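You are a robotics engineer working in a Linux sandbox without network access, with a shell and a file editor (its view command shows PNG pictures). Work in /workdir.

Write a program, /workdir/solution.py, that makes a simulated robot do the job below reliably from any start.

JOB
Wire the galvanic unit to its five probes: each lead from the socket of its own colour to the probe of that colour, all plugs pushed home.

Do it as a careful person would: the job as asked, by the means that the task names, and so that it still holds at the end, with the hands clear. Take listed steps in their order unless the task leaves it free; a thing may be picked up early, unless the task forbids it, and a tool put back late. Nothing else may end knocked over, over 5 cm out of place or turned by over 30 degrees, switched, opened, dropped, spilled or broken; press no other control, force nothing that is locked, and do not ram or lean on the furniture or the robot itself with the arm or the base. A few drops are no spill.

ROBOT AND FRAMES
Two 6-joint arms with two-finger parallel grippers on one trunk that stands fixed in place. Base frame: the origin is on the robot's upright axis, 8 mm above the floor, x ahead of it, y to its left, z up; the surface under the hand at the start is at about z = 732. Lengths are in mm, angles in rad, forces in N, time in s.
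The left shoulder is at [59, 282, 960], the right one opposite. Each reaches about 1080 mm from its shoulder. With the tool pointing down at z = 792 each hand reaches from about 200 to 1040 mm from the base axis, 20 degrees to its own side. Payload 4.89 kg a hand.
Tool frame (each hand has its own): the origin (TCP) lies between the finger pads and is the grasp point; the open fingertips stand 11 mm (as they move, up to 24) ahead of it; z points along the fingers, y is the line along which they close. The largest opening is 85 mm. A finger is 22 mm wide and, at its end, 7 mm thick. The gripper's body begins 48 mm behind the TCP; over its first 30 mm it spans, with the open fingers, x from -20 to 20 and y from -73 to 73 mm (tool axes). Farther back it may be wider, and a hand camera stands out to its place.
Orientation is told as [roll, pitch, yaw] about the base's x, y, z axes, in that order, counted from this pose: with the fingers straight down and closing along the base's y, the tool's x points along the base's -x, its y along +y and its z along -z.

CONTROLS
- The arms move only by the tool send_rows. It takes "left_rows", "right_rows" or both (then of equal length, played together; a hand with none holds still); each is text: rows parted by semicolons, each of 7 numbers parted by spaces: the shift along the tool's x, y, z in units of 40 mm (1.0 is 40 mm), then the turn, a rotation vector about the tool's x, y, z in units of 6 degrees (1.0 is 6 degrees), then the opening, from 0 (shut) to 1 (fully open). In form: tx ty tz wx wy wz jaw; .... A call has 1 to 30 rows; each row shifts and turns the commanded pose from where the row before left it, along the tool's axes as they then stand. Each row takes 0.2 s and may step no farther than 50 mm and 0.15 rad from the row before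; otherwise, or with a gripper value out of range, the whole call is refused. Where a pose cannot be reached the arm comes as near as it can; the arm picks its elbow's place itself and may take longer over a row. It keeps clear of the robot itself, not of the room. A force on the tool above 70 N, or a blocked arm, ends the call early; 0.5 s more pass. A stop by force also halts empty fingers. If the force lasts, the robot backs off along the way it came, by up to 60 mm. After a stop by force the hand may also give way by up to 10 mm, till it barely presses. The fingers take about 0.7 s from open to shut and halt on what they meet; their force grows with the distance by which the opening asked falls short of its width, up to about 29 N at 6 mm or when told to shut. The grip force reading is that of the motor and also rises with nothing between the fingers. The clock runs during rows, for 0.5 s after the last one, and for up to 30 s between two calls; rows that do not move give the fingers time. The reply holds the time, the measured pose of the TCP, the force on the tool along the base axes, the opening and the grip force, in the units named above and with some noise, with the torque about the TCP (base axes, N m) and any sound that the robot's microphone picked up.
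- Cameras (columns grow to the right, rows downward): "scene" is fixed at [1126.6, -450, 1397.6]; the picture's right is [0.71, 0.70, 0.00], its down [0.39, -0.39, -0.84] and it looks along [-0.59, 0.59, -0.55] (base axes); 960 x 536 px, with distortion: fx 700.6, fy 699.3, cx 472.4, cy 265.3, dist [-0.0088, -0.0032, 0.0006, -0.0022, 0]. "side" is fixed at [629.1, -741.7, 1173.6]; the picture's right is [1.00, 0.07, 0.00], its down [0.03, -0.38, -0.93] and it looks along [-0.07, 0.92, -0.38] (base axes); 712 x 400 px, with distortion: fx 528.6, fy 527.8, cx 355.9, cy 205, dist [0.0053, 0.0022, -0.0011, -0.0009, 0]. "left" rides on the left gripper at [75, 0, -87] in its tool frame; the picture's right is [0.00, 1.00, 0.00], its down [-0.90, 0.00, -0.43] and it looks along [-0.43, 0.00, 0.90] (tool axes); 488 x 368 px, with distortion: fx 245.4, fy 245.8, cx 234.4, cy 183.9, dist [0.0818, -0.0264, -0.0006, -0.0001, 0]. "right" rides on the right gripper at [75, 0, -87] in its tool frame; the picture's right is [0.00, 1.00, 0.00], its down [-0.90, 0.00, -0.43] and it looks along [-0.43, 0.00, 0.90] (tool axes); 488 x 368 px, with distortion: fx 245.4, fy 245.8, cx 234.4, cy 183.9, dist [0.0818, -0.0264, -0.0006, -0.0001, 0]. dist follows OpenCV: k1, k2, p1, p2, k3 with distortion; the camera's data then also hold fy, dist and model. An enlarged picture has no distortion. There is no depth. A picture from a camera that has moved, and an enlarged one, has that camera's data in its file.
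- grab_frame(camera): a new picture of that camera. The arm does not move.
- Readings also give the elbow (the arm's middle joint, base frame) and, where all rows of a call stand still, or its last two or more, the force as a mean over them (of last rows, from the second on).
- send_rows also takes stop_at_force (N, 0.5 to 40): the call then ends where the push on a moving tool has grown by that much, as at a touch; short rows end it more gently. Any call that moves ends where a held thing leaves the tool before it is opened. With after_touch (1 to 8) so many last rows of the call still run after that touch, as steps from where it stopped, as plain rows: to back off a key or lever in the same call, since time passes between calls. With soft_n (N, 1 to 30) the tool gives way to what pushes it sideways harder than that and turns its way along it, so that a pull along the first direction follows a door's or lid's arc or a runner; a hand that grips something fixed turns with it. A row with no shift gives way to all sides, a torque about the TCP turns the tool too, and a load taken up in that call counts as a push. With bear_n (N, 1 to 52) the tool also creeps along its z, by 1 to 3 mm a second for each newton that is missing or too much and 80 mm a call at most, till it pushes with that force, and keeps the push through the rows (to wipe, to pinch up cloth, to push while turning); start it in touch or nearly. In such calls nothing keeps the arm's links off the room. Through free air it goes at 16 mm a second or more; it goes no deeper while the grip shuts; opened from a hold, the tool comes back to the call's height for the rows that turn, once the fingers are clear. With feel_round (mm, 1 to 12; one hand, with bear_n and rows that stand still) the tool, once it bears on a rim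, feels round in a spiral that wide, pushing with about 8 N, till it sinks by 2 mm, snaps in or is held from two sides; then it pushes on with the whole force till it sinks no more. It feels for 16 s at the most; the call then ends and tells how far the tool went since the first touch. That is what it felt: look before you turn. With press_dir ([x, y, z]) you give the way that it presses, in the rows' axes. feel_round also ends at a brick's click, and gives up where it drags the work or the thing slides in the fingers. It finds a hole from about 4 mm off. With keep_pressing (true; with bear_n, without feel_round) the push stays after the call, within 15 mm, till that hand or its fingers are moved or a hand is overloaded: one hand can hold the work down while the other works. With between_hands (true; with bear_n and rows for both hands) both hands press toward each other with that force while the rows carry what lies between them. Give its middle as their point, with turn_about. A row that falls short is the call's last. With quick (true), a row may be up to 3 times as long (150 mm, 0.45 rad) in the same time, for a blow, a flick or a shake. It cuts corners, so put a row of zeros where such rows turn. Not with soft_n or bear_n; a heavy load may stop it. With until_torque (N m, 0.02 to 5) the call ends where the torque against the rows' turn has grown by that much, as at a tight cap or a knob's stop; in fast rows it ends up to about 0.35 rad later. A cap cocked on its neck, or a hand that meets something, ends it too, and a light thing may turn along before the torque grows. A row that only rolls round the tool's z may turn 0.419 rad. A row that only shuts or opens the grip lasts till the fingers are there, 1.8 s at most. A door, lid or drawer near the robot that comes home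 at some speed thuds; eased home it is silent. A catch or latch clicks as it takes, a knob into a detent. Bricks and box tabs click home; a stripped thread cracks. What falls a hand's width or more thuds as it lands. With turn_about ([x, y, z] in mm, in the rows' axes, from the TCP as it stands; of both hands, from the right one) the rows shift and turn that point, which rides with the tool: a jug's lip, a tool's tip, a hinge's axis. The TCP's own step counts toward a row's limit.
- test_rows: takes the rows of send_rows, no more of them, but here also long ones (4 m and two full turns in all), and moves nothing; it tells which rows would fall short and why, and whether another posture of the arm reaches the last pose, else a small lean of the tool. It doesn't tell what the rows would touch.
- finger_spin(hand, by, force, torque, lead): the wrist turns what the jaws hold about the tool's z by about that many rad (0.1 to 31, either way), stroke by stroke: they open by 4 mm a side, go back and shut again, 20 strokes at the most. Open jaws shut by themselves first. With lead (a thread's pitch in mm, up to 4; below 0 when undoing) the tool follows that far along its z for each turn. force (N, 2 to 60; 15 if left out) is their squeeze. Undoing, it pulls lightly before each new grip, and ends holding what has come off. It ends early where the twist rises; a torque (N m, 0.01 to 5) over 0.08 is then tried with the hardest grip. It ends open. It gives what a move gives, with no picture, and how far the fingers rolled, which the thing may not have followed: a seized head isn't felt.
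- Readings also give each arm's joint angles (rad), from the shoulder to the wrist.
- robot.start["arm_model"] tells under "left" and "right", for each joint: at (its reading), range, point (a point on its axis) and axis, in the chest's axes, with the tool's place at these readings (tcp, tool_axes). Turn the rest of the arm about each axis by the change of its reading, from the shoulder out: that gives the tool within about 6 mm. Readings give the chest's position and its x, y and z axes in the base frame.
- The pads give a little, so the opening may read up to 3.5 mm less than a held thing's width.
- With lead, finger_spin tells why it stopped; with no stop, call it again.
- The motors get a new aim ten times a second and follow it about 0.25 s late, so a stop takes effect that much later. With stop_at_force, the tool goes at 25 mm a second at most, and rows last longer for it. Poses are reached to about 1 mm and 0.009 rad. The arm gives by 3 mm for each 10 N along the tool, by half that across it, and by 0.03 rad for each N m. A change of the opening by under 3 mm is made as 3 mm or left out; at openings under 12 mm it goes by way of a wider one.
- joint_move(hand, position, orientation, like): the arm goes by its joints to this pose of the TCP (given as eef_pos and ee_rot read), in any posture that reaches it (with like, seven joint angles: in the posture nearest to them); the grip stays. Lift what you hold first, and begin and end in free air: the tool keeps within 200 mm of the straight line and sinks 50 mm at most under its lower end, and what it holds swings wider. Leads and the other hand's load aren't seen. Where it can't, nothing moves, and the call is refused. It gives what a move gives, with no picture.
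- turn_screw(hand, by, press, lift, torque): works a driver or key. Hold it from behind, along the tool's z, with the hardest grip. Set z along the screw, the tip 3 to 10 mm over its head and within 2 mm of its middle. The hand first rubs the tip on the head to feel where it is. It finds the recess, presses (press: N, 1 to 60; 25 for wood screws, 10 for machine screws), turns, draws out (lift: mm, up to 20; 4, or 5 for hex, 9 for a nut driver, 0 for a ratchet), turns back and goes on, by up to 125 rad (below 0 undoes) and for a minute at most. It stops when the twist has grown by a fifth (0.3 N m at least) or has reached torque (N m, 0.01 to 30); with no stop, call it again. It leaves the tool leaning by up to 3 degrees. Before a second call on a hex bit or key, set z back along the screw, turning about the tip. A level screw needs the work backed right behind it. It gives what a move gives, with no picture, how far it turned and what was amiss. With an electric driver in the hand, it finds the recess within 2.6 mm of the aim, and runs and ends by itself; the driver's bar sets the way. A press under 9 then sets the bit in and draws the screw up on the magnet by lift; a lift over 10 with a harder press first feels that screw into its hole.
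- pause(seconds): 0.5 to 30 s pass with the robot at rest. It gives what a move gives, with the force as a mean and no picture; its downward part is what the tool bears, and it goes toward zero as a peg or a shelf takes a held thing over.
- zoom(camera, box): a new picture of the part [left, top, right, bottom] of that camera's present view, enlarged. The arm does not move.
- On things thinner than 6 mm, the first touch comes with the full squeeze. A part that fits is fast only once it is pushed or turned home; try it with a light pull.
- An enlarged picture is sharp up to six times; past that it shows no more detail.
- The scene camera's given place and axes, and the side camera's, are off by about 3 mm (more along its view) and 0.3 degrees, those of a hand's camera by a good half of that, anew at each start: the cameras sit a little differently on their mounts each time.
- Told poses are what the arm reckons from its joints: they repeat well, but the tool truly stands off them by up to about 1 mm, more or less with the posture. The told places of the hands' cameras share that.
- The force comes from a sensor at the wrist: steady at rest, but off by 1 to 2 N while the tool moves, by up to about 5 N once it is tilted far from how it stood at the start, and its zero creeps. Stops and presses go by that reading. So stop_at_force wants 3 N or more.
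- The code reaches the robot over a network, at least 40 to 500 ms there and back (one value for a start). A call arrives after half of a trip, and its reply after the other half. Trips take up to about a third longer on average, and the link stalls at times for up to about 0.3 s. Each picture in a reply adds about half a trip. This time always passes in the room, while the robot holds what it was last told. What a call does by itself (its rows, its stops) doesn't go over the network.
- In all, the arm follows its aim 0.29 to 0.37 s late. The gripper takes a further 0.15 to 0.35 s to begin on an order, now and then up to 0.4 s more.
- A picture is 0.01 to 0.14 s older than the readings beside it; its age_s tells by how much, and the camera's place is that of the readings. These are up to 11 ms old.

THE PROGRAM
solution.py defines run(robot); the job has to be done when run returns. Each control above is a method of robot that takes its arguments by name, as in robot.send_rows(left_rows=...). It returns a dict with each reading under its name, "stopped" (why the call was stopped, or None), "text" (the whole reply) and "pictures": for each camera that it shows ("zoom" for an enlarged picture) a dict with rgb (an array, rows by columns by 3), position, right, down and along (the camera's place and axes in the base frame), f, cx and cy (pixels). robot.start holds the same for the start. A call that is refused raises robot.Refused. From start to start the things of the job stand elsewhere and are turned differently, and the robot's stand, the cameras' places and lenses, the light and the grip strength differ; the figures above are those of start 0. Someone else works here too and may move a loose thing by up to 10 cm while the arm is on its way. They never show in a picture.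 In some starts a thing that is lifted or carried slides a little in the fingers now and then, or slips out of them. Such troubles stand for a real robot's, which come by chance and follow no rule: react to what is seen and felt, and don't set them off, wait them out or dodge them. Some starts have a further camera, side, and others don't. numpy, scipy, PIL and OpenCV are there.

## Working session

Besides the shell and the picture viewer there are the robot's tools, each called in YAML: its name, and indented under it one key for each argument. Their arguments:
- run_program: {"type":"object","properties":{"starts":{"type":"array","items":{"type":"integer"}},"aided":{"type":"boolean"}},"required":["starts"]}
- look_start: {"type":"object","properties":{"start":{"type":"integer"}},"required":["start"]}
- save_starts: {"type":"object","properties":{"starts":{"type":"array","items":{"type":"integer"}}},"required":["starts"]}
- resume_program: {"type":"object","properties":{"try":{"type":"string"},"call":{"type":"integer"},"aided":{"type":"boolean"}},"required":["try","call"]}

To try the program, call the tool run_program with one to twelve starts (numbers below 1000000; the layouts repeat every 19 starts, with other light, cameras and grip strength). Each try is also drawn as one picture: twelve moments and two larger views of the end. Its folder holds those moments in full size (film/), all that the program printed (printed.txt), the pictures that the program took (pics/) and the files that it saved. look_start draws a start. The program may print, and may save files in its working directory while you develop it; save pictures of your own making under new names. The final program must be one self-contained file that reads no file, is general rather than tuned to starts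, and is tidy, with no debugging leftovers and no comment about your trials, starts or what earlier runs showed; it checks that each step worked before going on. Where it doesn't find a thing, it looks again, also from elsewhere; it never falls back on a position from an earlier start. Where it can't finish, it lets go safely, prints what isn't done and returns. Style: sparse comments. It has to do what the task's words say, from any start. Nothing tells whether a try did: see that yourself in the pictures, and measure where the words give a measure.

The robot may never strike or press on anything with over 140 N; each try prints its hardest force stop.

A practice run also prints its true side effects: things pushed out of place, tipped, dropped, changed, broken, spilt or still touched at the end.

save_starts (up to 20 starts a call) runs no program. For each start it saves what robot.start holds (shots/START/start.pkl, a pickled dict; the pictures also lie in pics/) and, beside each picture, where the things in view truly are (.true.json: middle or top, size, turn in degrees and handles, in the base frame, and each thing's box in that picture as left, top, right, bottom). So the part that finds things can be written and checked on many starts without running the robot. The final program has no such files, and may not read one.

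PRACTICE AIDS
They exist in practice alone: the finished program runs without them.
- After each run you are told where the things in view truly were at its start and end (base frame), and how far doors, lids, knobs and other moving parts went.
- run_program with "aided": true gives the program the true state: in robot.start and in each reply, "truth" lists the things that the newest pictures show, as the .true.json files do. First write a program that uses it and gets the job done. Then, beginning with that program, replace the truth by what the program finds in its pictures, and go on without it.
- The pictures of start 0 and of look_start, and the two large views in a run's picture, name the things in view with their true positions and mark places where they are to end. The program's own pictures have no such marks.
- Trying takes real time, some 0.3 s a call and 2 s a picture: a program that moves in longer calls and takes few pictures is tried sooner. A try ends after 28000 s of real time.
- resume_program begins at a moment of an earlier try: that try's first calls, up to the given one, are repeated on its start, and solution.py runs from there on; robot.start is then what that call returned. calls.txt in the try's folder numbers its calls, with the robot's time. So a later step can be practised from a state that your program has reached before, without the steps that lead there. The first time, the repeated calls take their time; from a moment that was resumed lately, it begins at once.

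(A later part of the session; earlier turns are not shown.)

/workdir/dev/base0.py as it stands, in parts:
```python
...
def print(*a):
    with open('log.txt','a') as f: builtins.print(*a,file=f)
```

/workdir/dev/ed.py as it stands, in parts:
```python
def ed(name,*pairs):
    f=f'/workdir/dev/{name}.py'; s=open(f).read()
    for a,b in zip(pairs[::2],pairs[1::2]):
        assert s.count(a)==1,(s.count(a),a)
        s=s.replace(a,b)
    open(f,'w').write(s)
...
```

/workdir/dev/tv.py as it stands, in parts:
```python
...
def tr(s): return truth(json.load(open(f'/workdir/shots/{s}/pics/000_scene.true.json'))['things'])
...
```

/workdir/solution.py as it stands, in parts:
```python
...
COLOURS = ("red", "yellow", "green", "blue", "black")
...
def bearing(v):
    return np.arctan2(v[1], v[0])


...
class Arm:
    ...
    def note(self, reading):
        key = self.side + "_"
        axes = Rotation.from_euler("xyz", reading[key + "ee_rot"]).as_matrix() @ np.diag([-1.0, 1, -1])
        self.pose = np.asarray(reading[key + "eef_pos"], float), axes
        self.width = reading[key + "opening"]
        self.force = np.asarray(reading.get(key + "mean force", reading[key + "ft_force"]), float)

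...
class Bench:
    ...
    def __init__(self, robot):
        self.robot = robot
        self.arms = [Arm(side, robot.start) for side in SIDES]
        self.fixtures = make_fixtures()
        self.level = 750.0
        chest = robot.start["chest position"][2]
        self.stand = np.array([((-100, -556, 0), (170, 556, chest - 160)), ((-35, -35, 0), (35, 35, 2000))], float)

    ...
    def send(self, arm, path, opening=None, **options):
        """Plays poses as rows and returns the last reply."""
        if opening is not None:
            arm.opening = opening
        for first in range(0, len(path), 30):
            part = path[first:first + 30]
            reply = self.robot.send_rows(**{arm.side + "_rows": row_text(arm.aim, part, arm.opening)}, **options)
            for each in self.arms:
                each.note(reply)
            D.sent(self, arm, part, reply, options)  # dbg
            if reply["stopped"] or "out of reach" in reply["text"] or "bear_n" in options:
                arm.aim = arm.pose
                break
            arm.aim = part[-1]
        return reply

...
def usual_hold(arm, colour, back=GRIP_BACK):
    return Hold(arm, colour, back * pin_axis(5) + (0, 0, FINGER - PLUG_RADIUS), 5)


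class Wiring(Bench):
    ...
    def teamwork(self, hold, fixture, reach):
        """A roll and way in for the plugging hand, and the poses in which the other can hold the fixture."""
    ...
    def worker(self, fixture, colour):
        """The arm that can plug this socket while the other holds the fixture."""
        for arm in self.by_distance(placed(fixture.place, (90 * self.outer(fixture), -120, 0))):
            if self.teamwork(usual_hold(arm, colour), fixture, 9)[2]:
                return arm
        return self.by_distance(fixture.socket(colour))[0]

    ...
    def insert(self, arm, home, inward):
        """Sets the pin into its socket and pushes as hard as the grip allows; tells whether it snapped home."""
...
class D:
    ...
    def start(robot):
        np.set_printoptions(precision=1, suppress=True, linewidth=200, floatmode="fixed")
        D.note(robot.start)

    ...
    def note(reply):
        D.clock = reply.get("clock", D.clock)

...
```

```bash
cd /workdir; sed -n 1,380p dev/p3_task.py
```

```text
# --------------------------------------------------------------------- job

OPEN, PAD, GRIP_BACK, STANDOFF, HOVER = 23.0, 11.0, 22.0, 6.0, 45.0
Grasp = namedtuple("Grasp", "pose tilt")
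# Where a hand has a plug: the barrel's front in the tool frame, and the tilt of the fingers to it.
Hold = namedtuple("Hold", "arm colour front tilt")


def over(pose, rise=60.0):
    """The pose drawn back along the fingers till it is that much higher."""
    return shifted(pose, pose[1][:, 2] * rise / pose[1][2, 2])


def stations(home, inward):
    """Above the socket, in line before it, and home."""
    ready = shifted(home, -(PIN + STANDOFF) * inward)
    return [shifted(ready, HOVER * UP), ready, home]


def signed(values):
    return sorted({s * v for v in values for s in (1, -1)}, key=abs)


def pin_axis(tilt):
    return np.array([np.cos(np.radians(tilt)), 0, np.sin(np.radians(tilt))])


def usual_hold(arm, colour, back=GRIP_BACK):
    return Hold(arm, colour, back * pin_axis(5) + (0, 0, FINGER - PLUG_RADIUS), 5)


class Wiring(Bench):
    def __init__(self, robot):
        super().__init__(robot)
        self.carrier = self.origin = self.presser = None
        self.cords, self.unseen = {}, None
        self.awkward = set()

    # Finding things

    def set_level(self, level):
        self.level = level
        for fixture in self.known():
            fixture.place[2] = level

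    def by_distance(self, point):
        return sorted(self.arms, key=lambda arm: norm(arm.base - point))

    def room_pictures(self):
        focus = np.array([700.0, 0, self.level])
        for camera in ("scene", "side"):
            if camera in self.robot.start["pictures"]:
                picture = Picture(self.robot.grab_frame(camera=camera)["pictures"][camera], focus)
                self.hide_fixtures(picture)
                yield picture

    def locate(self, fixture):
        """Seeks a fixture with the room's cameras, then all over the table, and measures it from close by."""
        before, order, fixture.place = fixture.place, fixture.order, None
        guesses = [g for picture in self.room_pictures() for g in fixture.guesses(picture, self.level)[:1]]
        places = [g[1] for g in sorted(guesses, key=lambda g: -g[0]) if g[0] > 2.4]
        places += [np.r_[placed(f.place, (x, 0, 0)), f.place[3]] for f in self.known() for x in (-280, 280)]
        places += [np.r_[p, np.pi / 2] for p in grid((500, 750), (0, 280, -280, 540, -540), [self.level])]
        for place in places:
            for distance in (250, 290, 270):
                target = at_height(place, self.level + fixture.top)
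                picture = self.look(self.by_distance(target), target, heading(place[3] + np.pi / 2), distance)
                level = picture and fixture.track(picture, self.level)
                if not level:
                    break
                if norm(fixture.place[:2] - target[:2]) < 45:
                    self.set_level(self.level if any(arm.touches for arm in self.arms) else level)
                    fixture.lost = False
                    return
                place, fixture.place, fixture.order = fixture.place, None, order
        fixture.place = before
        raise Setback(f"the {fixture.name} sockets were not found")

    def outer(self, fixture):
        """Sign of the fixture's end that points away from the other one."""
        return -np.sign(sum(local(fixture.place, f.place[:3])[0] for f in self.fixtures))

    def apron(self, fixture):
        return placed(fixture.place, (55 * self.outer(fixture), -120, 0))

    def overview(self, arms, target, ahead):
        """Looks at the tray round a point, notes where the cords lie, and returns the picture."""
        picture = self.look(arms, target, ahead)
        if picture:
            for fixture in self.fixtures:
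                fixture.track(picture, self.level)
            self.hide_fixtures(picture)
            span = np.arange(-280, 281, 2.0)
            ground = at_height(target, self.level + 3) + np.stack(np.meshgrid(span, span, 0), -1).reshape(-1, 3)
            pixels = picture.project(ground)
            self.cords = {c: ground[read(picture.mask(c), pixels) > 0.5] for c in COLOURS}
            self.unseen = ground[read(picture.clear, pixels) < 0.5]
        return picture

    def plugs_in(self, picture, colour, fixture):
        """The loose plugs of a colour in an overview, the clearest and nearest to the fixture first."""
        plugs = [p for p in (find_plugs(picture, colour, self.level) if picture else ())
                 if norm(p.place[:3] - picture.focus) < 240]
        return sorted(plugs, key=lambda p: norm(p.place[:3] - fixture.place[:3]) - 600 * min(p.score, 1.35))

    def search_points(self, colour, fixture):
        yield self.apron(fixture)
        around = np.vstack([placed(f.place, grid((-160, 0, 160), (-60, -230), [0])) for f in self.fixtures])
        for picture in self.room_pictures():
            for plug in find_plugs(picture, colour, self.level)[:3]:
                if plug.score > 1.2 and cdist([plug.place[:3]], around).min() < 200:
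                    yield plug.place[:3]
        yield from sorted(around, key=lambda p: norm(p - fixture.place[:3]))[:9]

    def find(self, arm, colour, fixture):
        ahead = heading(fixture.place[3]) * self.outer(fixture)
        for target in self.search_points(colour, fixture):
            picture = self.overview([arm, self.other(arm)], target, ahead)
            plugs = self.plugs_in(picture, colour, fixture)
            D.plugs("overview", picture, plugs, colour, self.level)  # dbg
            if plugs:
                return plugs[0]
        return None

    def sequence(self):
        """The sockets in a good order: near leads before far ones, and first the end that leaves least slack."""
        spans, depths = {}, {}
        for fixture, other in itertools.permutations(self.fixtures[::-1]):
            target = self.apron(fixture)
            picture = self.overview(self.by_distance(target), target, heading(fixture.place[3]) * self.outer(fixture))
            for colour in COLOURS:
                for plug in self.plugs_in(picture, colour, fixture)[:1]:
                    spans[colour, other] = norm(plug.place[:3] - other.socket(colour))
                    depths[colour] = -local(fixture.place, plug.place[:3])[1]
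        return [(colour, fixture) for colour in sorted(COLOURS, key=lambda c: depths.get(c, np.inf))
                for fixture in sorted(self.fixtures, key=lambda f: -spans.get((colour, f), 0))]

    def clutter(self, plug, back, reach):
        """Area of other cords in a patch beside and across the plug."""
        area = 0
        for colour, points in self.cords.items():
            x, y, _ = np.abs(local(plug.place, points) + (back, 0, 0)).T
            inner = PLUG_RADIUS + 4 if colour in (plug.colour, "black") else -1
            area += 4 * np.sum((x < PAD + 1) & (inner < y) & (y < reach))
        return area

    # Planning

    def grasp_at(self, point, yaw, tilt, roll):
        """The grasp of a point with the fingertips down on the tray."""
        axes = tool_axes(heading(yaw), tilt, roll)
        height = self.level - fingertips(axes, OPEN)[:, 2].min()
        return Grasp(over((point, axes), height - point[2]), tilt)

    def can_grasp(self, arm, pose, reach):
        return self.fits(arm, [over(pose), pose], OPEN, room=min(reach, 5), reach=reach)

    def home_pose(self, hold, fixture, roll):
        axes = tool_axes(fixture.inward, hold.tilt, roll)
        level = np.median(hold.arm.touches) if hold.arm.touches else self.level
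        return at_height(fixture.socket(hold.colour), level + SOCKET_HEIGHT) - axes @ hold.front, axes

    def seating_rolls(self, hold, fixture, reach):
        """The hand's rolls about the pin at which it can plug the socket, each with its way in."""
        for roll in signed(range(0, 36, 5)):
            way = stations(self.home_pose(hold, fixture, roll), fixture.inward)
            if self.fits(hold.arm, way, OPEN, room=-1.5, reach=reach):
                yield roll, way

    def direct_grasp(self, arm, plug, fixture, reach=7.0):
        """A grasp of the barrel with which this arm can also push the plug home."""
        point = placed(plug.place, (-GRIP_BACK, 0, 0))
        options = itertools.product((5, 0, 10, 15), signed((0, 3, 6, 9)))
        for tilt, roll in sorted(options, key=lambda o: abs(o[0] - 4) + 2 * abs(o[1])):
            grasp = self.grasp_at(point, plug.place[3], tilt, roll)
            hold = Hold(arm, plug.colour, (plug.place[:3] - grasp.pose[0]) @ grasp.pose[1], tilt)
            if (tilt + 1.7 * abs(roll) <= 21 and self.can_grasp(arm, grasp.pose, reach)
                    and any(self.seating_rolls(hold, fixture, reach + 2))):
                return grasp
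        return None

    def rough_grasp(self, arm, plug, back, reach=7.0):
        """A grasp, slanting if need be, that is good enough to lay the plug elsewhere."""
        point = placed(plug.place, (-back, 0, 0))
        options = itertools.product((0, 180), signed((0, 10, 20)), range(-30, 51, 10), signed((0, 6, 12)))
        for flip, yaw, tilt, roll in sorted(options, key=lambda o: np.abs(o) @ (0.1, 3, 1, 3.5)):
            grasp = self.grasp_at(point, plug.place[3] + np.radians(flip + yaw), tilt, roll)
            if self.can_grasp(arm, grasp.pose, reach):
                return grasp
        return None

    def presses(self, arm, fixture, colour, swept):
        """Poses that set the shut fingertips on the fixture, clear of the other arm; the firmest first."""
        options = [(rest, lean, way) for rest in fixture.rests for lean in (0, 12, 22, 30, 37, 43, 49, 55, 62)
                   for way in (range(0, 360, 15) if lean else [0])]
        options.sort(key=lambda o: abs(o[0][0] - fixture.offset(colour)) + 0.5 * o[0][1] + 0.02 * o[1] ** 2)
        for rest, lean, way in options:
            spot, leaning = placed(fixture.place, rest), tool_axes(heading(fixture.place[3] + np.radians(way)), lean)
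            z = leaning[:, 2]
            wrist = np.array([(*(spot - back * z), 41) for back in (136, 204, 282)])
            if gap(wrist, swept) < 22 or arm.reach(arm.posed(spot - FINGER * z, z, 0.0)) < 0:
                continue
            for spin in range(4):
                axes = leaning @ turn(UP, spin * np.pi / 2)
                tips = fingertips(axes, 0)
                pose = spot - tips[tips[:, 2] < tips[:, 2].min() + 0.1].mean(0), axes
                poses = [pose, shifted(pose, 35 * UP)]
                if (abs(arm.twist(pose)) < 2.8 and all(gap(arm.spheres(p, 0), swept) > 22 for p in poses)
                        and self.fits(arm, poses, 0, room=6, first=FINGER_SPHERES)):
                    yield pose

    def teamwork(self, hold, fixture, reach):
        """A roll and way in for the plugging hand, and the poses in which the other can hold the fixture."""
        rolls = list(self.seating_rolls(hold, fixture, reach))
        for roll, way in rolls:
            swept = np.vstack([hold.arm.spheres(p, OPEN) for p in way])
            poses = list(itertools.islice(self.presses(self.other(hold.arm), fixture, hold.colour, swept), 30))
            if len(poses) > 1:
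                return roll, way, poses
        return (*rolls[0], []) if rolls else (None, None, [])

    def worker(self, fixture, colour):
        """The arm that can plug this socket while the other holds the fixture."""
        for arm in self.by_distance(placed(fixture.place, (90 * self.outer(fixture), -120, 0))):
            if self.teamwork(usual_hold(arm, colour), fixture, 9)[2]:
                return arm
        return self.by_distance(fixture.socket(colour))[0]

    def anchors(self, colour):
        return [f.socket(colour, BARREL + RELIEF) for f in self.fixtures if colour in f.filled]

    def obstacles(self, colour):
        return cKDTree(np.vstack([self.unseen, *(points for c, points in self.cords.items() if c != colour)]))

    def staging_spots(self, fixture, height):
        return placed(fixture.place, grid(range(-150, 151, 15), range(-195, -74, 5), [height]))

    def staging_pose(self, arm, worker, plug, grasp, fixture):
        """Where `arm` is to lay the plug down, so that `worker` can take it and push it home."""
        taken, length = self.obstacles(plug.colour), grid(np.arange(-GRIP_BACK - 6, 9, 6), [0], [0])
        options = [(spot, np.radians(angle)) for spot in self.staging_spots(fixture, PLUG_RADIUS)
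                   for angle in signed((0, 30, 60, 90, 135, 180)) if norm(spot - plug.place[:3]) > 12]
        options.sort(key=lambda o: norm(o[0] - plug.place[:3]) + 100 * abs(o[1]))
        for margin, (spot, angle) in itertools.product((28, 22, 14), options):
            place = np.r_[spot, plug.place[3] + angle]
            if taken.query(placed(place, length), k=[4])[0].min() < margin:
                continue
            pose = spot + turn(UP, angle) @ (grasp.pose[0] - plug.place[:3]), turn(UP, angle) @ grasp.pose[1]
            upright = self.grasp_at(placed(place, (-GRIP_BACK, 0, 0)), place[3], 0, 0)
            if (all(norm(placed(place, (-BARREL - RELIEF, 0, 0)) - a) < CORD - 35 for a in self.anchors(plug.colour))
                    and self.can_grasp(worker, upright.pose, 14) and self.can_grasp(arm, pose, 4)):
                return pose
        raise Setback(f"there is no free place for the {plug.colour} plug")

    def cord_grasps(self, colour, near):
        """Arms and poses that pinch a free stretch of the cord, the nearest to a point first."""
        points, taken = self.cords[colour], self.obstacles(colour)
        for point in sorted(points[::3], key=lambda p: norm(p - near)):
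            stretch = points[np.linalg.norm(points - point, axis=1) < 20]
            if len(stretch) < 20 or taken.query(point, k=[4])[0][0] < 20:
                continue
            _, spread, axes = np.linalg.svd(stretch - stretch.mean(0), full_matrices=False)
            if spread[1] > 0.16 * spread[0]:
                continue
            for arm, flip in itertools.product(self.by_distance(point), (0, np.pi)):
                pose = self.grasp_at(stretch.mean(0), bearing(axes[0]) + flip, 0, 0).pose
                if self.can_grasp(arm, pose, 7):
                    yield arm, pose

    # Picking up and laying down

    def lift(self, arm, rise=60.0):
        self.slide(arm, over(arm.aim, rise)[0] - arm.aim[0])

    def hover(self, arm, pose, opening=None):
        self.make_way(arm, [over(pose), pose])
        self.go(arm, over(pose), opening, stride=30 if self.carrier else 45)

    def touch_down(self, arm, pose):
        """Lowers the fingertips till they just meet something, and returns the level felt."""
        doubt = 5.0 if arm.touches else 12.0
        self.settle(arm)
        self.send(arm, arm.between(arm.aim, over(pose, 14 + doubt), 25))
        path = arm.between(arm.aim, shifted(pose, doubt * UP), 5)
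        path += [shifted(pose, z * UP) for z in np.arange(doubt - 1, -doubt - 12, -1.0)]
        if not self.send(arm, path, stop_at_force=4)["stopped"]:
            raise Setback("the fingers did not meet the tray")
        arm.aim = at_height(pose[0], arm.pose[0][2]), pose[1]
        level = arm.pose[0][2] + fingertips(pose[1], OPEN)[:, 2].min()
        D.log("touch", arm.side, level, "level", self.level)  # dbg
        self.slide(arm, 0.7 * UP)
        return level

    def sight(self, arm, plug, plan):
        """Hovers over a plug till a close look confirms its place; returns it with its grasp."""
        grasp = plan(plug, 7.0)
        for _ in range(3):
            if grasp is None:
                break
            self.hover(arm, grasp.pose, OPEN)
            picture = self.picture(arm, plug.place[:3], reach=75)
            self.hide_fixtures(picture)
            plugs = find_plugs(picture, plug.colour, self.level)
            if not plugs:
                place, support = fit_outlines(picture, plug.place, [(plug.colour, BARREL_SHAPE)])
                plugs = [plug._replace(place=place)] if support > 0.5 else []
                D.log("NOTE edges%.2f" % support)  # dbg
            D.plugs("hover", picture, plugs, plug.colour, self.level)  # dbg
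            if not plugs:
                break
            plug = min(plugs, key=lambda p: norm(p.place[:3] - picture.focus))
            grasp = plan(plug, 2.0)
            if (grasp and norm(over(grasp.pose)[0] - arm.aim[0]) < 14
                    and norm(turn_between(grasp.pose[1], arm.aim[1])) < 0.22):
                return plug, grasp
        raise Setback(f"the {plug.colour} plug is not where it was seen")

    def carry(self, arm):
        self.carrier, self.origin = arm, arm.aim
        self.lift(arm, 70)
        self.check_grip()

    def check_grip(self):
        if self.carrier and self.carrier.width < 1.2:
            self.carrier = None
            raise Setback("the lead slipped out of the fingers")

    def pick(self, arm, plug, fixture):
        plug, grasp = self.sight(arm, plug, lambda p, reach: self.direct_grasp(arm, p, fixture, reach))
        level = self.touch_down(arm, grasp.pose)
        if abs(level - self.level) > (2.5 if any(a.touches for a in self.arms) else 11):
            self.awkward.add(plug.colour)
            raise Setback(f"the {plug.colour} plug does not lie free on the tray")
        self.grip(arm, 0)
        if abs(arm.width - 2 * PLUG_RADIUS) > 1.3:
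            if arm.width > 2 * PLUG_RADIUS:
                self.awkward.add(plug.colour)
            raise Setback(f"the {plug.colour} plug was not gripped cleanly")
        arm.touches.append(level)
        self.set_level(np.median(self.arms[0].touches + self.arms[1].touches))
        position, axes = arm.pose
        front, across = at_height(plug.place, level + PLUG_RADIUS + 0.4) - position, heading(plug.place[3] + np.pi / 2)
        front -= across * (front @ axes[:, 1]) / (across @ axes[:, 1])
        self.carry(arm)
        return Hold(arm, plug.colour, front @ axes, grasp.tilt)

    def lay_down(self, arm, pose):
        self.hover(arm, pose)
        self.send(arm, arm.between(arm.aim, over(pose, 22), 20))
        self.send(arm, arm.between(arm.aim, shifted(pose, 1.5 * UP), 3), stop_at_force=5)
        self.carrier = None
        self.grip(arm, OPEN)
        self.lift(arm)

    def fetch(self, worker, plug, fixture):
        """Lays a plug that is far off or hemmed in at a handier place; tells whether it could."""
        back = min((14, 22, 6, -2, 29), key=lambda b: self.clutter(plug, b, OPEN / 2 + 7) // 30)
        grasps = {arm: self.rough_grasp(arm, plug, back) for arm in (worker, self.other(worker))}
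        if not any(grasps.values()):
            return False
        arm = min((a for a in grasps if grasps[a]), key=lambda a: grasps[a].pose[1][2, 2])
        self.overview([arm], placed(fixture.place, (-30 * self.outer(fixture), -160, 0)), fixture.inward)
        plug, grasp = self.sight(arm, plug, lambda p, reach: self.rough_grasp(arm, p, back, reach))
        goal = self.staging_pose(arm, worker, plug, grasp, fixture)
        D.log("NOTE fetch", arm.side, "back", back, "tilt", grasp.tilt, "by", (goal[0] - grasp.pose[0]) @ turn(UP, fixture.place[3]), np.degrees(norm(turn_between(grasp.pose[1], goal[1]))))  # dbg
        level = self.touch_down(arm, grasp.pose)
        self.grip(arm, 0)
        if arm.width > 2 * PLUG_RADIUS + 1.3 and level < self.level + 2:
            self.grip(arm, OPEN)
            self.slide(arm, 4.2 * UP)
            self.grip(arm, 0)
        if not 2 < arm.width < 2 * PLUG_RADIUS + 1.3:
            self.grip(arm, OPEN)
            self.lift(arm)
            return False
        self.carry(arm)
        self.lay_down(arm, goal)
        return True
```

```bash
cd /workdir; sed -n 381,800p dev/p3_task.py; cat dev/dbg.py; cat dev/build.py; cat dev/ed.py; cat dev/summ.py; cat dev/tv.py
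```

```text
    def drag(self, worker, colour, plug, fixture):
        """Takes a lead by its cord and draws its loose end onto open tray."""
        middle = placed(fixture.place, (-30 * self.outer(fixture), -160, 0))
        target = middle if plug is None else (middle + placed(plug.place, (-70, 0, 0))) / 2
        self.overview([worker, self.other(worker)], target, fixture.inward)
        end = placed(fixture.place, (250 * self.outer(fixture), -120, 0)) if plug is None else plug.place[:3]
        taken = self.obstacles(colour)
        for arm, pose in itertools.islice(self.cord_grasps(colour, end), 20):
            goals = [(at_height(spot, pose[0][2]), pose[1]) for spot in self.staging_spots(fixture, 0)]
            goals = [g for g in goals if norm(g[0] - pose[0]) > 45 and self.can_grasp(arm, g[0], 7)
                     and all(norm(g[0] - a) < max(norm(pose[0] - a), CORD - 60 - 1.5 * norm(pose[0] - end))
                             for a in self.anchors(colour))]
            if goals:
                goal = max(goals, key=lambda g: min(taken.query(at_height(g[0], self.level), k=[4])[0][0], 45)
                           + 0.3 * min(norm(g[0] - end) - norm(pose[0] - end), 70) - 0.1 * norm(g[0] - middle))
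                D.log("NOTE drag", arm.side, local(fixture.place, pose[0]), local(fixture.place, goal[0]))  # dbg
                self.hover(arm, pose, OPEN)
                self.touch_down(arm, pose)
                self.grip(arm, 0)
                self.carry(arm)
                self.lay_down(arm, goal)
                return
        raise Setback(f"the {colour} lead cannot be taken anywhere")

    # Plugging in

    def hold_down(self, arm, fixture, poses):
        for pose in poses[:3] + poses[3::len(poses) // 5 + 1]:
            if self.travel(arm, shifted(pose, 25 * UP), 0):
                self.presser = arm
                self.slide(arm, -15 * UP)
                if not self.slide(arm, -20 * UP, stride=2, stop_at_force=6)["stopped"]:
                    raise Setback(f"the hand did not meet the {fixture.name}")
                D.log("press", arm.side, local(fixture.place, pose[0]), "z", pose[1][:, 2] @ turn(UP, fixture.place[3]), "met", arm.pose[0][2] - pose[0][2])  # dbg
                self.send(arm, [arm.aim] * 10, bear_n=50, press_dir=(-UP @ pose[1]).tolist(), keep_pressing=True)
                return
        D.log("NOTE UNHELD")  # dbg

    def stop_holding_down(self):
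        arm, self.presser = self.presser, None
        if arm:
            self.slide(arm, 55 * UP, stride=10, rest=1)

    def line_up(self, hold, fixture):
        """Brings the hand over the socket and has the other one hold the fixture down.

        Returns the hand's roll, and by how much its camera sees things too high.
        """
        arm = hold.arm

        def check(roll, home):
            self.check_grip()
            focus = at_height(fixture.socket(hold.colour), self.level + fixture.top)
            level = fixture.track(self.picture(arm, focus), self.level)
            if not level:
                fixture.lost = True
                raise Setback(f"the {fixture.name} sockets are not where they were seen")
            now = self.home_pose(hold, fixture, roll)
            return level if norm(now[0] - home[0]) < 9 and norm(turn_between(now[1], home[1])) < 0.06 else None

        for _ in range(4):
            roll, way, presses = self.teamwork(hold, fixture, 3)
            if way is None:
                break
            self.stop_holding_down()
            self.make_way(arm, way)
            self.go(arm, way[0], None if self.carrier else OPEN, stride=30)
            if check(roll, way[2]):
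                self.hold_down(self.other(arm), fixture, presses)
                level = check(roll, way[2])
                if level:
                    return roll, level - self.level
        raise Setback(f"the hand could not be brought to the {hold.colour} socket")

    def gauge(self, hold, lens_error):
        """The hold as the hand's camera now sees it.

        Sideways, the camera errs alike for plug and socket; the height is the one felt, unless the plug has slid.
        """
        position, axes = hold.arm.pose
        pin = axes @ pin_axis(hold.tilt)
        guess = np.r_[position + axes @ hold.front, bearing(pin)]
        picture = self.picture(hold.arm, guess[:3], reach=20)
        picture.shade(picture.clear, grid((-30, PAD), (-20, 20), (0, FINGER)) @ axes.T + position)
        fits = [fit_outlines(picture, guess + np.r_[pin * s, 0], [(hold.colour, BARREL_SHAPE)], (0, 1, 2), (4, 2, 1))
                for s in (0, -4, 4)]
        place, support = max(fits, key=lambda fit: fit[1])
        moved = (place[:3] - position) @ axes - hold.front + (0, 0, lens_error)
        D.held(picture, place, support, moved, hold, guess, lens_error)  # dbg
        if support < 0.17 or norm(moved[1:]) > 6 or abs(hold.arm.width - 2 * PLUG_RADIUS) > 1.3:
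            raise Setback(f"the {hold.colour} plug no longer sits right in the fingers")
        return hold._replace(front=hold.front + moved * (1, 1, 0.7 * (abs(moved[2]) > 2)))

    def push(self, arm, inward, unloaded, most, end):
        """Pushes on by steps till a snap, a force or a place, then eases off and opens; tells whether it snapped."""
        def force():
            return (unloaded - arm.force) @ inward

        for _ in range(20):
            if self.snapped or force() > most or (end - arm.pose[0]) @ inward < 0:
                break
            self.slide(arm, 2.2 * inward, stride=1.2, rest=3)
        for _ in range(3):
            if force() > 6:
                self.slide(arm, -inward * (force() - 3) / 3.4, stride=2.5, rest=3)
        self.carrier = None
        self.grip(arm, OPEN)
        return self.snapped

    def insert(self, arm, home, inward):
        """Sets the pin into its socket and pushes as hard as the grip allows; tells whether it snapped home."""
        hover, ready, _ = stations(home, inward)
        self.settle(arm)
        self.send(arm, arm.between(arm.aim, ready, 20) + [ready] * 3)
        self.check_grip()
        unloaded, astray, self.snapped = arm.force, ready[0] - arm.pose[0], False

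        def entered():
            return PIN + (arm.pose[0] - home[0]) @ inward > 4.5

        D.zero(arm, home, inward)  # dbg
        path = [shifted(ready, 0.6 * astray + s * inward) for s in np.arange(2, STANDOFF + 10, 1.5)]
        self.send(arm, path + path[-1:] * 3, stop_at_force=17)
        if not entered():
            D.log("MISS")  # dbg
            self.send(arm, [arm.aim] * 5, bear_n=13, feel_round=5, press_dir=(inward @ arm.aim[1]).tolist())
        if not entered() or arm.width < PLUG_RADIUS:
            self.slide(arm, inward * ((ready[0] - arm.aim[0]) @ inward - 5), stride=3, rest=1)
            self.slide(arm, hover[0] - arm.pose[0])
            raise Setback("the pin did not find its socket")
        return self.push(arm, inward, unloaded, 18.5, home[0] + 3 * inward)

    def press_home(self, arm, end, inward):
        """Takes a plug that is part way in behind its barrel and pushes against that."""
        start = shifted(end, -9 * inward)
        self.settle(arm)
        self.send(arm, arm.between(arm.aim, start, 12) + [start] * 3)
        unloaded, self.snapped = arm.force, False
        D.log("NOTE BEHIND")  # dbg
        D.zero(arm, end, inward)  # dbg
        self.grip(arm, 0)
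        return self.push(arm, inward, unloaded, 47, end[0] + 7 * inward)

    def leave(self, arm, fixture):
        D.zero(None, None, None)  # dbg
        self.slide(arm, over(arm.aim, 50)[0] - arm.aim[0] - 12 * fixture.inward, stride=15)
        self.stop_holding_down()

    def connect(self, colour, fixture):
        """One go at a socket: plugs it, or else lays its plug ready for the next go."""
        arm = self.worker(fixture, colour)
        D.log("=====", colour, fixture.name, arm.side)  # dbg
        plug = self.find(arm, colour, fixture)
        if plug: D.log("crowding", self.clutter(plug, GRIP_BACK, OPEN / 2 + 7) + self.clutter(plug, -2, 13), "at", local(fixture.place, plug.place[:3]), np.degrees(plug.place[3] - fixture.place[3]) % 360)  # dbg
        if (plug is None or colour in self.awkward or not self.direct_grasp(arm, plug, fixture)
                or self.clutter(plug, GRIP_BACK, OPEN / 2 + 7) + self.clutter(plug, -2, 13) > 45):
            self.awkward.discard(colour)
            if not (plug and self.fetch(arm, plug, fixture)):
                self.drag(arm, colour, plug, fixture)
            return
        hold = self.pick(arm, plug, fixture)
        roll, lens_error = self.line_up(hold, fixture)
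        hold = self.gauge(hold, lens_error)
        D.log("NOTE roll", roll)  # dbg
        home = self.home_pose(hold, fixture, roll)
        if not self.insert(arm, home, fixture.inward):
            self.press_home(arm, shifted(home, (hold.front[0] - BARREL - PAD) * fixture.inward), fixture.inward)
        fixture.filled.add(colour)
        self.leave(arm, fixture)

    def reseat(self, colour, fixture):
        hold = usual_hold(self.worker(fixture, colour), colour, BARREL + PAD)
        D.log("=====", colour, fixture.name, hold.arm.side, "again")  # dbg
        fixture.filled.discard(colour)
        try:
            roll, _ = self.line_up(hold, fixture)
        finally:
            fixture.filled.add(colour)
        self.press_home(hold.arm, self.home_pose(hold, fixture, roll), fixture.inward)
        self.leave(hold.arm, fixture)

    def inspect(self, fixture):
        """Looks at the sockets from above, notes which are empty, and returns those whose plugs stand out."""
        target = placed(fixture.place, (0, -25, SOCKET_HEIGHT))
        arm = self.by_distance(target)[0]
        for _ in range(2):
            picture = self.look([arm], placed(fixture.place, (0, -25, SOCKET_HEIGHT)), fixture.inward, 250)
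            level = picture and fixture.track(picture, self.level)
            if level:
                break
            self.locate(fixture)
        else:
            raise Setback(f"the {fixture.name} sockets could not be checked")
        proud = []
        for colour in COLOURS:
            seat = np.r_[fixture.socket(colour) + over(arm.pose, level - self.level)[0] - arm.pose[0],
                         bearing(fixture.inward)]
            picture = self.picture(arm, placed(seat, (-BARREL / 2, 0, 0)), reach=40)
            fits = [fit_outlines(picture, seat - np.r_[out * fixture.inward, 0], [(colour, BARREL_SHAPE)], (0, 1), (3, 2))
                    for out in (0, 5)]
            place, support = max(fits, key=lambda fit: fit[1])
            cover = picture.sample(picture.mask(colour, 0.65), placed(place, grid((-22, -17, -12), (-4, 0, 4), [0])))
            D.seated(picture, place, support, cover.mean(), local(seat, place[:3]), colour, seat)  # dbg
            if support < 0.3 and cover.mean() < 0.6 or cover.mean() < 0.2:
                fixture.filled.discard(colour)
            elif colour in fixture.filled and local(seat, place[:3])[0] < -2.5:
                proud.append(colour)
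        return proud

    def free_hands(self):
        """Lets go of everything and lifts both hands off the work."""
        D.zero(None, None, None)  # dbg
        self.stop_holding_down()
        if self.carrier and self.carrier.width > 1.2:
            try:
                self.lay_down(self.carrier, self.origin)
            except Setback as trouble:
                print(trouble)
        self.carrier = None
        for arm in self.arms:
            if arm.opening < OPEN and arm.width > 1.2:
                self.grip(arm, OPEN)
            if arm.pose[0][2] < self.level + 70:
                self.lift(arm)

    def attempt(self, step, *arguments):
        try:
            for fixture in reversed(self.fixtures):
                if fixture.lost:
                    self.locate(fixture)
            return step(*arguments)
        except (Setback, self.robot.Refused) as trouble:
            print(trouble)
            D.trouble(self, trouble)  # dbg
            self.free_hands()
            return None

    def wire(self):
        """Returns the sockets whose plugs are not home."""
        sockets = self.attempt(self.sequence)
        if not sockets:
            return list(itertools.product(COLOURS, self.fixtures))
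        proud = []
        for _ in range(D.ROUNDS):
            for colour, fixture in proud:
                self.attempt(self.reseat, colour, fixture)
            for (colour, fixture), _ in itertools.product(sockets, range(5)):
                if D.enough(self): return sockets  # dbg
                if colour not in fixture.filled:
                    self.attempt(self.connect, colour, fixture)
            proud = [(colour, f) for f in self.fixtures for colour in self.attempt(self.inspect, f) or ()]
            undone = proud + [(colour, fixture) for colour, fixture in sockets if colour not in fixture.filled]
            if not undone:
                break
        return undone

    def withdraw(self):
        self.free_hands()
        for arm in self.arms * 2:
            if arm.pose[0][2] < self.level + 300:
                any(self.travel(arm, pose) for pose in itertools.islice(self.rest_poses(arm), 4))


def run(robot):
    D.start(robot)  # dbg
    job = Wiring(robot)
    undone = job.wire()
    job.withdraw()
    print("Not done: " + ", ".join(f"{c} plug at the {f.name}" for c, f in undone) if undone else "All plugs are home.")


class D:
    LIMIT = 99
    ROUNDS = 2
    n, clock, z, truth, troubles = 0, 0.0, None, {}, 0

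    @staticmethod
    def start(robot):
        np.set_printoptions(precision=1, suppress=True, linewidth=200, floatmode="fixed")
        D.note(robot.start)

    @staticmethod
    def note(reply):
        D.clock = reply.get("clock", D.clock)

    @staticmethod
    def log(*a):
        with open("log.txt", "a") as f:
            print("%6.1f" % D.clock, *[("%.2f" % x if isinstance(x, (float, np.floating)) else x) for x in a], file=f)

    @staticmethod
    def enough(job):
        return sum(len(f.filled) for f in job.fixtures) >= D.LIMIT or D.troubles > 9

    @staticmethod
    def trouble(job, t):
        D.troubles += 1
        D.log("TROUBLE", t)
        p = job.robot.grab_frame(camera="scene")["pictures"]["scene"]
        D.n += 1
        cv2.imwrite("d%03d_trouble.jpg" % D.n, np.asarray(p["rgb"], np.uint8)[..., ::-1])

    @staticmethod
    def zero(arm, home, inward):
        D.z = arm and (arm.force.copy(), home, np.array([cross(inward, UP), inward, UP]))

    @staticmethod
    def sent(bench, arm, part, reply, options):
        D.note(reply)
        extra = [l for l in reply["text"].split("\n") if not l.startswith(("left_", "right_", "clock", "chest", "right joints", "left joints"))]
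        extra = [l[:230] for l in extra if "changed by as much as was asked" not in l and not l.startswith("hardest")]
        if D.z:
            f0, home, M = D.z
            D.log("  . cmd %.1f" % ((part[-1][0] - home[0]) @ M[1] + PIN), "at", M @ (arm.pose[0] - home[0]) + (0, PIN, 0), "F", M @ (arm.force - f0), "w", arm.width, "STOP" if reply["stopped"] else "", *extra)
        else:
            D.log("  - " + arm.side[0], len(part), part[-1][0], "err", arm.pose[0] - part[-1][0], "F", arm.force, "w", arm.width, "STOP" if reply["stopped"] else "")
            if extra:
                D.log("TEXT", arm.side, *extra)

    @staticmethod
    def save(name, picture, outlines, mask=None):
        im = (picture.rgb[..., ::-1] * 255).astype(np.uint8).copy()
        im = cv2.resize(im, None, fx=2, fy=2)
        for m, col in ((picture.clear, (255, 255, 0)), (mask, (0, 128, 255))):
            if m is not None:
                cs, _ = cv2.findContours(cv2.resize(m, None, fx=2, fy=2, interpolation=0), cv2.RETR_LIST, cv2.CHAIN_APPROX_NONE)
                cv2.drawContours(im, cs, -1, col, 1)
        for pts in outlines:
            hull = cv2.convexHull(np.clip((picture.project(pts) * 2 + 0.5) * 16, -1e6, 1e6).astype(np.int32))
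            cv2.polylines(im, [hull], True, (255, 0, 255), 1, cv2.LINE_AA, 4)
        D.n += 1
        cv2.imwrite("d%03d_%s.jpg" % (D.n, name), im)
        return "d%03d" % D.n

    @staticmethod
    def fixture(f, picture, place, shapes, support, hits):
        if support > 0.5:
            n = D.save(f.name, picture, [placed(place, s) for _, s in shapes])
            D.log(n, "fix", f.name, place[:3], np.degrees(place[3]), "sup", support, hits, "moved", None if f.place is None else local(f.place, place[:3]), "eye", local(place, picture.eye))
            D.keep(n + f.name, picture, place=f.place, order=f.order, fit=place)

    @staticmethod
    def plugs(name, picture, plugs, colour, level):
        if picture:
            n = D.save(name, picture, [placed(p.place, s) for p in plugs for s in (BARREL_SHAPE, cylinder(0, (0, 14), 2))], picture.mask(colour))
            D.log(n, name, *[x for p in plugs for x in (p.place[:3], np.degrees(p.place[3]), "s", float(p.score))])
            D.keep(n + name, picture, colour=colour, level=level, plugs=[tuple(p) for p in plugs])

    @staticmethod
    def keep(name, picture, **info):
        import pickle
        d = dict(picture.__dict__, rgb=(picture.rgb * 255 + 0.5).astype(np.uint8), hsv=None)
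        pickle.dump((d, info), open(name + ".pkl", "wb"))

    @staticmethod
    def held(picture, place, support, off, hold, guess, lens):
        n = D.save("held", picture, [placed(place, s) for s in (BARREL_SHAPE, cylinder(0, (0, 14), 2))])
        D.log("NOTE", n, "t%d" % hold.tilt, "s%.2f" % support, off, "e%.1f" % lens)
        D.keep(n + "held", picture, hold=tuple(hold)[1:], pose=hold.arm.pose, guess=guess, lens=lens)

    @staticmethod
    def seated(picture, place, support, cover, off, colour, seat):
        n = D.save("seated", picture, [placed(place, BARREL_SHAPE)])
        D.log(n, "SEAT", colour, "s%.2f" % support, "c%.2f" % cover, off)
        D.keep(n + "seated", picture, colour=colour, seat=seat)
import sys,re
final='final' in sys.argv
parts=[open(f'/workdir/dev/{n}.py').read() for n in ('p1_vision','p2_motion','p3_task')]
s=''.join(parts)
if final:
    s=''.join(l for l in s.splitlines(True) if not l.rstrip().endswith('# dbg'))
else:
    d=open('/workdir/dev/dbg.py').read()
    for a in sys.argv[1:]:
        if a.isdigit(): d=d.replace('LIMIT = 99','LIMIT = '+a)
        elif a.endswith('.py'): d+='\n\n'+open(a).read()
    s+=d
open('/workdir/solution.py','w').write(s)
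compile(s,'solution.py','exec'); print(len(s.splitlines()),'lines')
def ed(name,*pairs):
    f=f'/workdir/dev/{name}.py'; s=open(f).read()
    for a,b in zip(pairs[::2],pairs[1::2]):
        assert s.count(a)==1,(s.count(a),a)
        s=s.replace(a,b)
    open(f,'w').write(s)
def between(name,start,end,new):
    f=f'/workdir/dev/{name}.py'; s=open(f).read()
    a=s.index(start); b=s.index(end,a+1) if end else len(s)
    open(f,'w').write(s[:a]+new+s[b:])
import sys,re,glob
for d in sys.argv[1:]:
    print('##',d); row=''
    pushes=[]
    def flush():
        global row,pushes
        if pushes:
            k=[i for i,p in enumerate(pushes) if p[2]]; p=pushes[k[0]] if k else max(pushes,key=lambda p:p[0][1])
            row+=' |d%.1f F%.0f side %.1f %.1f %s'%(p[0][1],max(-q[1][1] for q in pushes),p[1][0],p[1][2],'SNAP' if k else 'no')
        pushes=[]
    for l in open(d+'/log.txt'):
        V=[[float(x) for x in v.split()] for v in re.findall(r'\[([-\d. ]+)\]',l)]
        if '=====' in l:
            flush()
            if row: print(row)
            w=l.split(); row='%4.0f %s %s %s'%(float(w[0]),w[2][:3],w[3][0],w[4][0].upper())
        elif 'SEAT' in l: flush(); row+=('\n   seat' if ' red ' in l else '')+' %s %s %s %.1f,%.1f'%(l.split()[3][:3],l.split()[4],l.split()[5],*V[0][:2])
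        elif ' fix ' in l: fz=V[1][2] if len(V)>2 else 0
        elif ' hold ' in l: row+=' t%s off%s'%(l.split()[4],held[1])
        elif 'line up' in l: row+=' r%s slid%s s%.2f fz%.1f'%(l.split()[6],V[0],held[0],fz)
        elif '  . ' in l: pushes.append((V[0],V[1],'heard: snap' in l))
        elif 'MISS' in l: row+=' MISS'
        elif 'crowding' in l and float(l.split()[2])>0: row+=' crowd'+l.split()[2]
        elif 'TROUBLE' in l: flush(); row+=' !!'+l.split('TROUBLE')[1].strip()[4:40]
        elif 'leant' in l and 'LEANT' not in row: row+=' LEANT'
        elif 'NOTE' in l: flush(); row+=' '+l.split('NOTE')[1].strip()
    flush(); print(row)
import sys,json,pickle,time; sys.path.insert(0,'/workdir/dev')
from p1_vision import *
np.set_printoptions(precision=1,suppress=True)
def truth(t):
    pl=np.array([x['centre'] for x in t if 'plug' in x['name']])
    u=unit((pl[1::2]-pl[::2]).mean(0)*[1,1,0]); v=np.cross(UP,u); O=pl.mean(0)+141.9*u+181.1*v-6.3*UP
    return O,u,v,pl
def tr(s): return truth(json.load(open(f'/workdir/shots/{s}/pics/000_scene.true.json'))['things'])
def L(f):
    f=f.replace('.png','').replace('.json','')
    c=json.load(open(f+'.json')); c['rgb']=cv2.imread(f+'.png')[...,::-1]; return c
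if __name__=='__main__':
  for s in range(20):
    d=pickle.load(open(f'shots/{s}/start.pkl','rb')); O,u,v,pl=tr(s); t0=time.time(); line=f'{s:2d}'
    for n,c in d['pictures'].items():
        P=Picture(c); line+=' |'+n[:2]
        for F,C in zip(make_fixtures(),(O-300*u-53*v,O-54*v)):
            g=F.guesses(P,750.)
            line+=' %.1f/%-3.0f'%(g[0][0],norm((g[0][1][:3]-C)[:2])) if g else ' -      '
        ps=[p for col in COLOURS for p in find_plugs(P,P.mask(col,pl.mean(0)),col,O[2])]
        e=[np.linalg.norm(pl-placed(p.place,(-12,0,0)),axis=1).min() for p in ps]
        line+=' p%d+%d'%(sum(x<14 for x in e),sum(x>=14 for x in e))
    print(line,'%.1fs'%(time.time()-t0))
```

```bash
cd /workdir/dev; python3 - <<'E'
from ed import *
ed('p2_motion','''        self.level = 750.0
''','''        self.level, self.snapped = 750.0, False
''','''                each.note(reply)
''','''                each.note(reply)
            self.snapped |= "heard: snap" in reply["text"]
''')
E
cat > tplan.py <<'E'
import sys,pickle,time,types
sys.path.insert(0,'/workdir'); sys.path.insert(0,'/workdir/dev')
from tv import tr
from solution import *
np.set_printoptions(precision=1,suppress=True)
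def make(s):
    d=pickle.load(open(f'/workdir/shots/{s}/start.pkl','rb'))
    r=types.SimpleNamespace(start=d)
    j=Wiring(r); O,u,v,pl=tr(s); j.level=O[2]
    for f,c,o in zip(j.fixtures,(O-300*u-53*v,O-54*v),(COLOURS,('green','red','black','yellow','blue'))):
        f.place=np.r_[c,bearing(u)]; f.order=o; f.lost=False
    return j,O,u,v,pl
if __name__=='__main__':
  for s in map(int,sys.argv[1:]):
    j,O,u,v,pl=make(s); line='%2d %3.0f '%(s,np.degrees(bearing(u))); t0=time.time(); tm=0
    for c in ('green','blue','red','black','yellow'):
        for f in j.fixtures:
            t1=time.time()
            a=j.worker(f,c); roll,way,ps=j.teamwork(usual_hold(a,c),f,9)
            tm=max(tm,time.time()-t1)
            lean=np.degrees(np.arccos(-ps[0][1][2,2])) if ps else -1
            line+=' %s%s:%s r%s n%d l%.0f'%(c[:3],f.name[0],a.side[0].upper(),roll,len(ps),lean)
            f.filled.add(c)
    print(line,'%.0fs max%.1f'%(time.time()-t0,tm),flush=True)
E
cd ..; python3 dev/build.py; (python3 dev/tplan.py 0 1 2 3 4 5 6 7 8 9 > /tmp/a.txt & python3 dev/tplan.py 10 11 12 13 14 15 16 17 18 > /tmp/b.txt; wait; cat /tmp/a.txt /tmp/b.txt); ls runs | tail -12
```

```text
1450 lines
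 0  44  greu:R r0 n30 l12 grep:L r15 n2 l62 bluu:R r0 n30 l49 blup:L r0 n30 l43 redu:R r0 n30 l12 redp:L r0 n8 l43 blau:R r0 n30 l49 blap:L r0 n30 l43 yelu:R r0 n30 l12 yelp:L r0 n30 l43 10s max2.3
 1  46  greu:R r0 n30 l12 grep:L r15 n2 l55 bluu:R r0 n30 l49 blup:L r0 n30 l43 redu:R r0 n30 l12 redp:L r0 n10 l43 blau:R r0 n30 l49 blap:L r0 n30 l43 yelu:R r0 n30 l12 yelp:L r0 n30 l43 10s max2.4
 2 138  greu:R r0 n30 l55 grep:L r0 n30 l37 bluu:R r0 n20 l55 blup:L r0 n30 l30 redu:R r5 n30 l55 redp:L r0 n30 l37 blau:R r-25 n30 l30 blap:L r0 n30 l37 yelu:R r0 n30 l55 yelp:L r0 n30 l30 11s max5.7
 3  45  greu:R r0 n30 l12 grep:L r10 n2 l55 bluu:R r0 n30 l49 blup:L r0 n30 l43 redu:R r0 n30 l12 redp:L r0 n12 l43 blau:R r0 n30 l49 blap:L r0 n30 l43 yelu:R r0 n30 l12 yelp:L r0 n30 l43 10s max1.7
 4  45  greu:R r0 n30 l12 grep:L r20 n3 l43 bluu:R r0 n30 l49 blup:L r0 n30 l43 redu:R r0 n30 l12 redp:L r0 n6 l43 blau:R r0 n30 l49 blap:L r0 n28 l43 yelu:R r0 n30 l12 yelp:L r0 n30 l43 11s max3.1
 5  48  greu:R r0 n30 l12 grep:L r10 n2 l55 bluu:R r0 n30 l49 blup:L r0 n30 l43 redu:R r0 n30 l12 redp:L r0 n12 l43 blau:R r0 n30 l49 blap:L r0 n30 l43 yelu:R r0 n30 l12 yelp:L r0 n30 l43 10s max1.7
 6  43  greu:R r0 n30 l12 grep:L r20 n5 l43 bluu:R r0 n30 l49 blup:L r0 n30 l43 redu:R r0 n30 l12 redp:L r0 n8 l43 blau:R r0 n30 l49 blap:L r0 n30 l43 yelu:R r0 n30 l12 yelp:L r0 n30 l43 12s max4.0
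 7  52  greu:R r0 n30 l12 grep:L r20 n5 l43 bluu:R r0 n30 l49 blup:L r0 n30 l43 redu:R r0 n30 l12 redp:L r0 n13 l43 blau:R r0 n30 l49 blap:L r0 n30 l43 yelu:R r0 n30 l12 yelp:L r0 n30 l43 11s max3.5
 8  43  greu:R r0 n30 l12 grep:L r20 n3 l43 bluu:R r0 n30 l49 blup:L r0 n30 l43 redu:R r0 n30 l12 redp:L r0 n3 l43 blau:R r0 n30 l49 blap:L r0 n16 l43 yelu:R r0 n30 l12 yelp:L r0 n30 l43 11s max2.9
 9  86  greu:L r0 n30 l22 grep:L r0 n0 l-1 bluu:L r0 n30 l22 blup:L r0 n2 l30 redu:L r25 n30 l30 redp:L r20 n2 l30 blau:L r0 n30 l30 blap:L r15 n2 l30 yelu:L r0 n21 l49 yelp:L r5 n2 l30 28s max12.2
10  46  greu:R r0 n30 l12 grep:L r20 n3 l43 bluu:R r0 n30 l49 blup:L r0 n30 l43 redu:R r0 n30 l12 redp:L r0 n6 l43 blau:R r0 n30 l49 blap:L r0 n30 l43 yelu:R r0 n30 l12 yelp:L r0 n30 l43 11s max3.0
11  42  greu:R r0 n30 l12 grep:L r20 n5 l43 bluu:R r0 n30 l49 blup:L r0 n30 l43 redu:R r0 n30 l12 redp:L r0 n8 l43 blau:R r0 n30 l49 blap:L r0 n30 l43 yelu:R r0 n30 l12 yelp:L r0 n30 l43 11s max3.4
12  50  greu:R r0 n30 l12 grep:L r5 n2 l62 bluu:R r0 n30 l49 blup:L r-5 n30 l43 redu:R r0 n30 l12 redp:L r0 n10 l37 blau:R r0 n30 l49 blap:L r0 n30 l43 yelu:R r0 n30 l12 yelp:L r0 n30 l43 9s max1.6
13  51  greu:R r0 n30 l12 grep:L r10 n2 l55 bluu:R r0 n30 l49 blup:L r0 n30 l43 redu:R r0 n30 l12 redp:L r0 n15 l37 blau:R r0 n30 l49 blap:L r0 n30 l43 yelu:R r0 n30 l12 yelp:L r0 n30 l43 10s max1.8
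14  42  greu:R r0 n30 l12 grep:L r20 n6 l43 bluu:R r0 n30 l49 blup:L r0 n30 l43 redu:R r0 n30 l12 redp:L r0 n9 l43 blau:R r0 n30 l49 blap:L r0 n30 l43 yelu:R r0 n30 l12 yelp:L r0 n30 l43 12s max3.9
15  37  greu:R r0 n30 l12 grep:L r20 n5 l43 bluu:R r0 n30 l49 blup:L r0 n30 l43 redu:R r0 n30 l12 redp:L r0 n3 l43 blau:R r0 n30 l49 blap:L r0 n18 l43 yelu:R r0 n30 l12 yelp:L r0 n30 l43 12s max3.3
16  51  greu:R r0 n30 l12 grep:L r5 n2 l62 bluu:R r0 n30 l49 blup:L r0 n30 l43 redu:R r0 n30 l12 redp:L r0 n12 l37 blau:R r0 n30 l49 blap:L r0 n30 l43 yelu:R r0 n30 l12 yelp:L r0 n30 l43 9s max1.5
17  53  greu:R r0 n30 l12 grep:L r20 n6 l43 bluu:R r0 n30 l49 blup:L r0 n30 l43 redu:R r0 n30 l12 redp:L r0 n12 l43 blau:R r0 n30 l49 blap:L r0 n30 l43 yelu:R r0 n30 l12 yelp:L r0 n30 l43 11s max3.3
18  49  greu:R r0 n30 l12 grep:L r20 n6 l43 bluu:R r0 n30 l49 blup:L r0 n30 l43 redu:R r0 n30 l12 redp:L r0 n9 l43 blau:R r0 n30 l49 blap:L r0 n30 l43 yelu:R r0 n30 l12 yelp:L r0 n30 l43 11s max3.1
004_start6
005_start0
005_start10
005_start6
006_start4
007_start0
008_start1
008_start2
008_start3
008_start5
008_start8
008_start9
```

```bash
cd /workdir; python3 dev/summ.py runs/008_start9; grep -a "press" runs/008_start9/log.txt | head -12; python3 - <<'E'
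import sys; sys.path.insert(0,'dev')
from tplan import *
j,O,u,v,pl=make(9)
print([f.place for f in j.fixtures], [a.base for a in j.arms])
E
```

```text
## runs/008_start9
  42.7 press right [-55.6  75.2 125.9] z [ 0.6 -0.0 -0.8] met -0.79
 108.9 press right [-93.9  52.0  77.4] z [ 0.5 -0.1 -0.9] met 0.01
 174.3 press right [-11.7  75.4 124.7] z [ 0.7 -0.0 -0.7] met -1.14
 229.0 press right [-55.5  53.6  74.4] z [ 0.6 -0.2 -0.8] met -1.63
 304.0 press right [-53.7  83.4 124.7] z [ 0.5 -0.5 -0.7] met -1.04
 396.2 press right [-53.4  83.5 124.7] z [ 0.5 -0.5 -0.7] met -1.19
 453.3 press right [-49.7  83.3 125.9] z [ 0.3 -0.5 -0.8] met -1.18
 514.2 press right [-50.0  83.5 125.9] z [ 0.3 -0.5 -0.8] met -0.93
 598.3 press right [-94.2  50.8  77.4] z [ 0.5  0.0 -0.9] met 0.01
 735.8 press right [-56.9  50.7  73.2] z [ 0.7  0.0 -0.7] met -1.74
 796.3 press right [-98.1  81.9 125.9] z [ 0.4 -0.4 -0.8] met -1.18
 855.6 press right [-54.8  58.9  74.4] z [ 0.6 -0.2 -0.8] met -1.48
[array([469.4, 306.9, 747.7,   1.5]), array([489.5, 606.2, 747.7,   1.5])] [array([ 59.9, 420.1, 960. ]), array([  59.9, -419.9,  960. ])]Traceback (most recent call last):
  File "/workdir/dev/summ.py", line 19, in <module>
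    elif ' hold ' in l: row+=' t%s off%s'%(l.split()[4],held[1])
                                                        ^^^^
NameError: name 'held' is not defined. Did you mean: 'help'?
```

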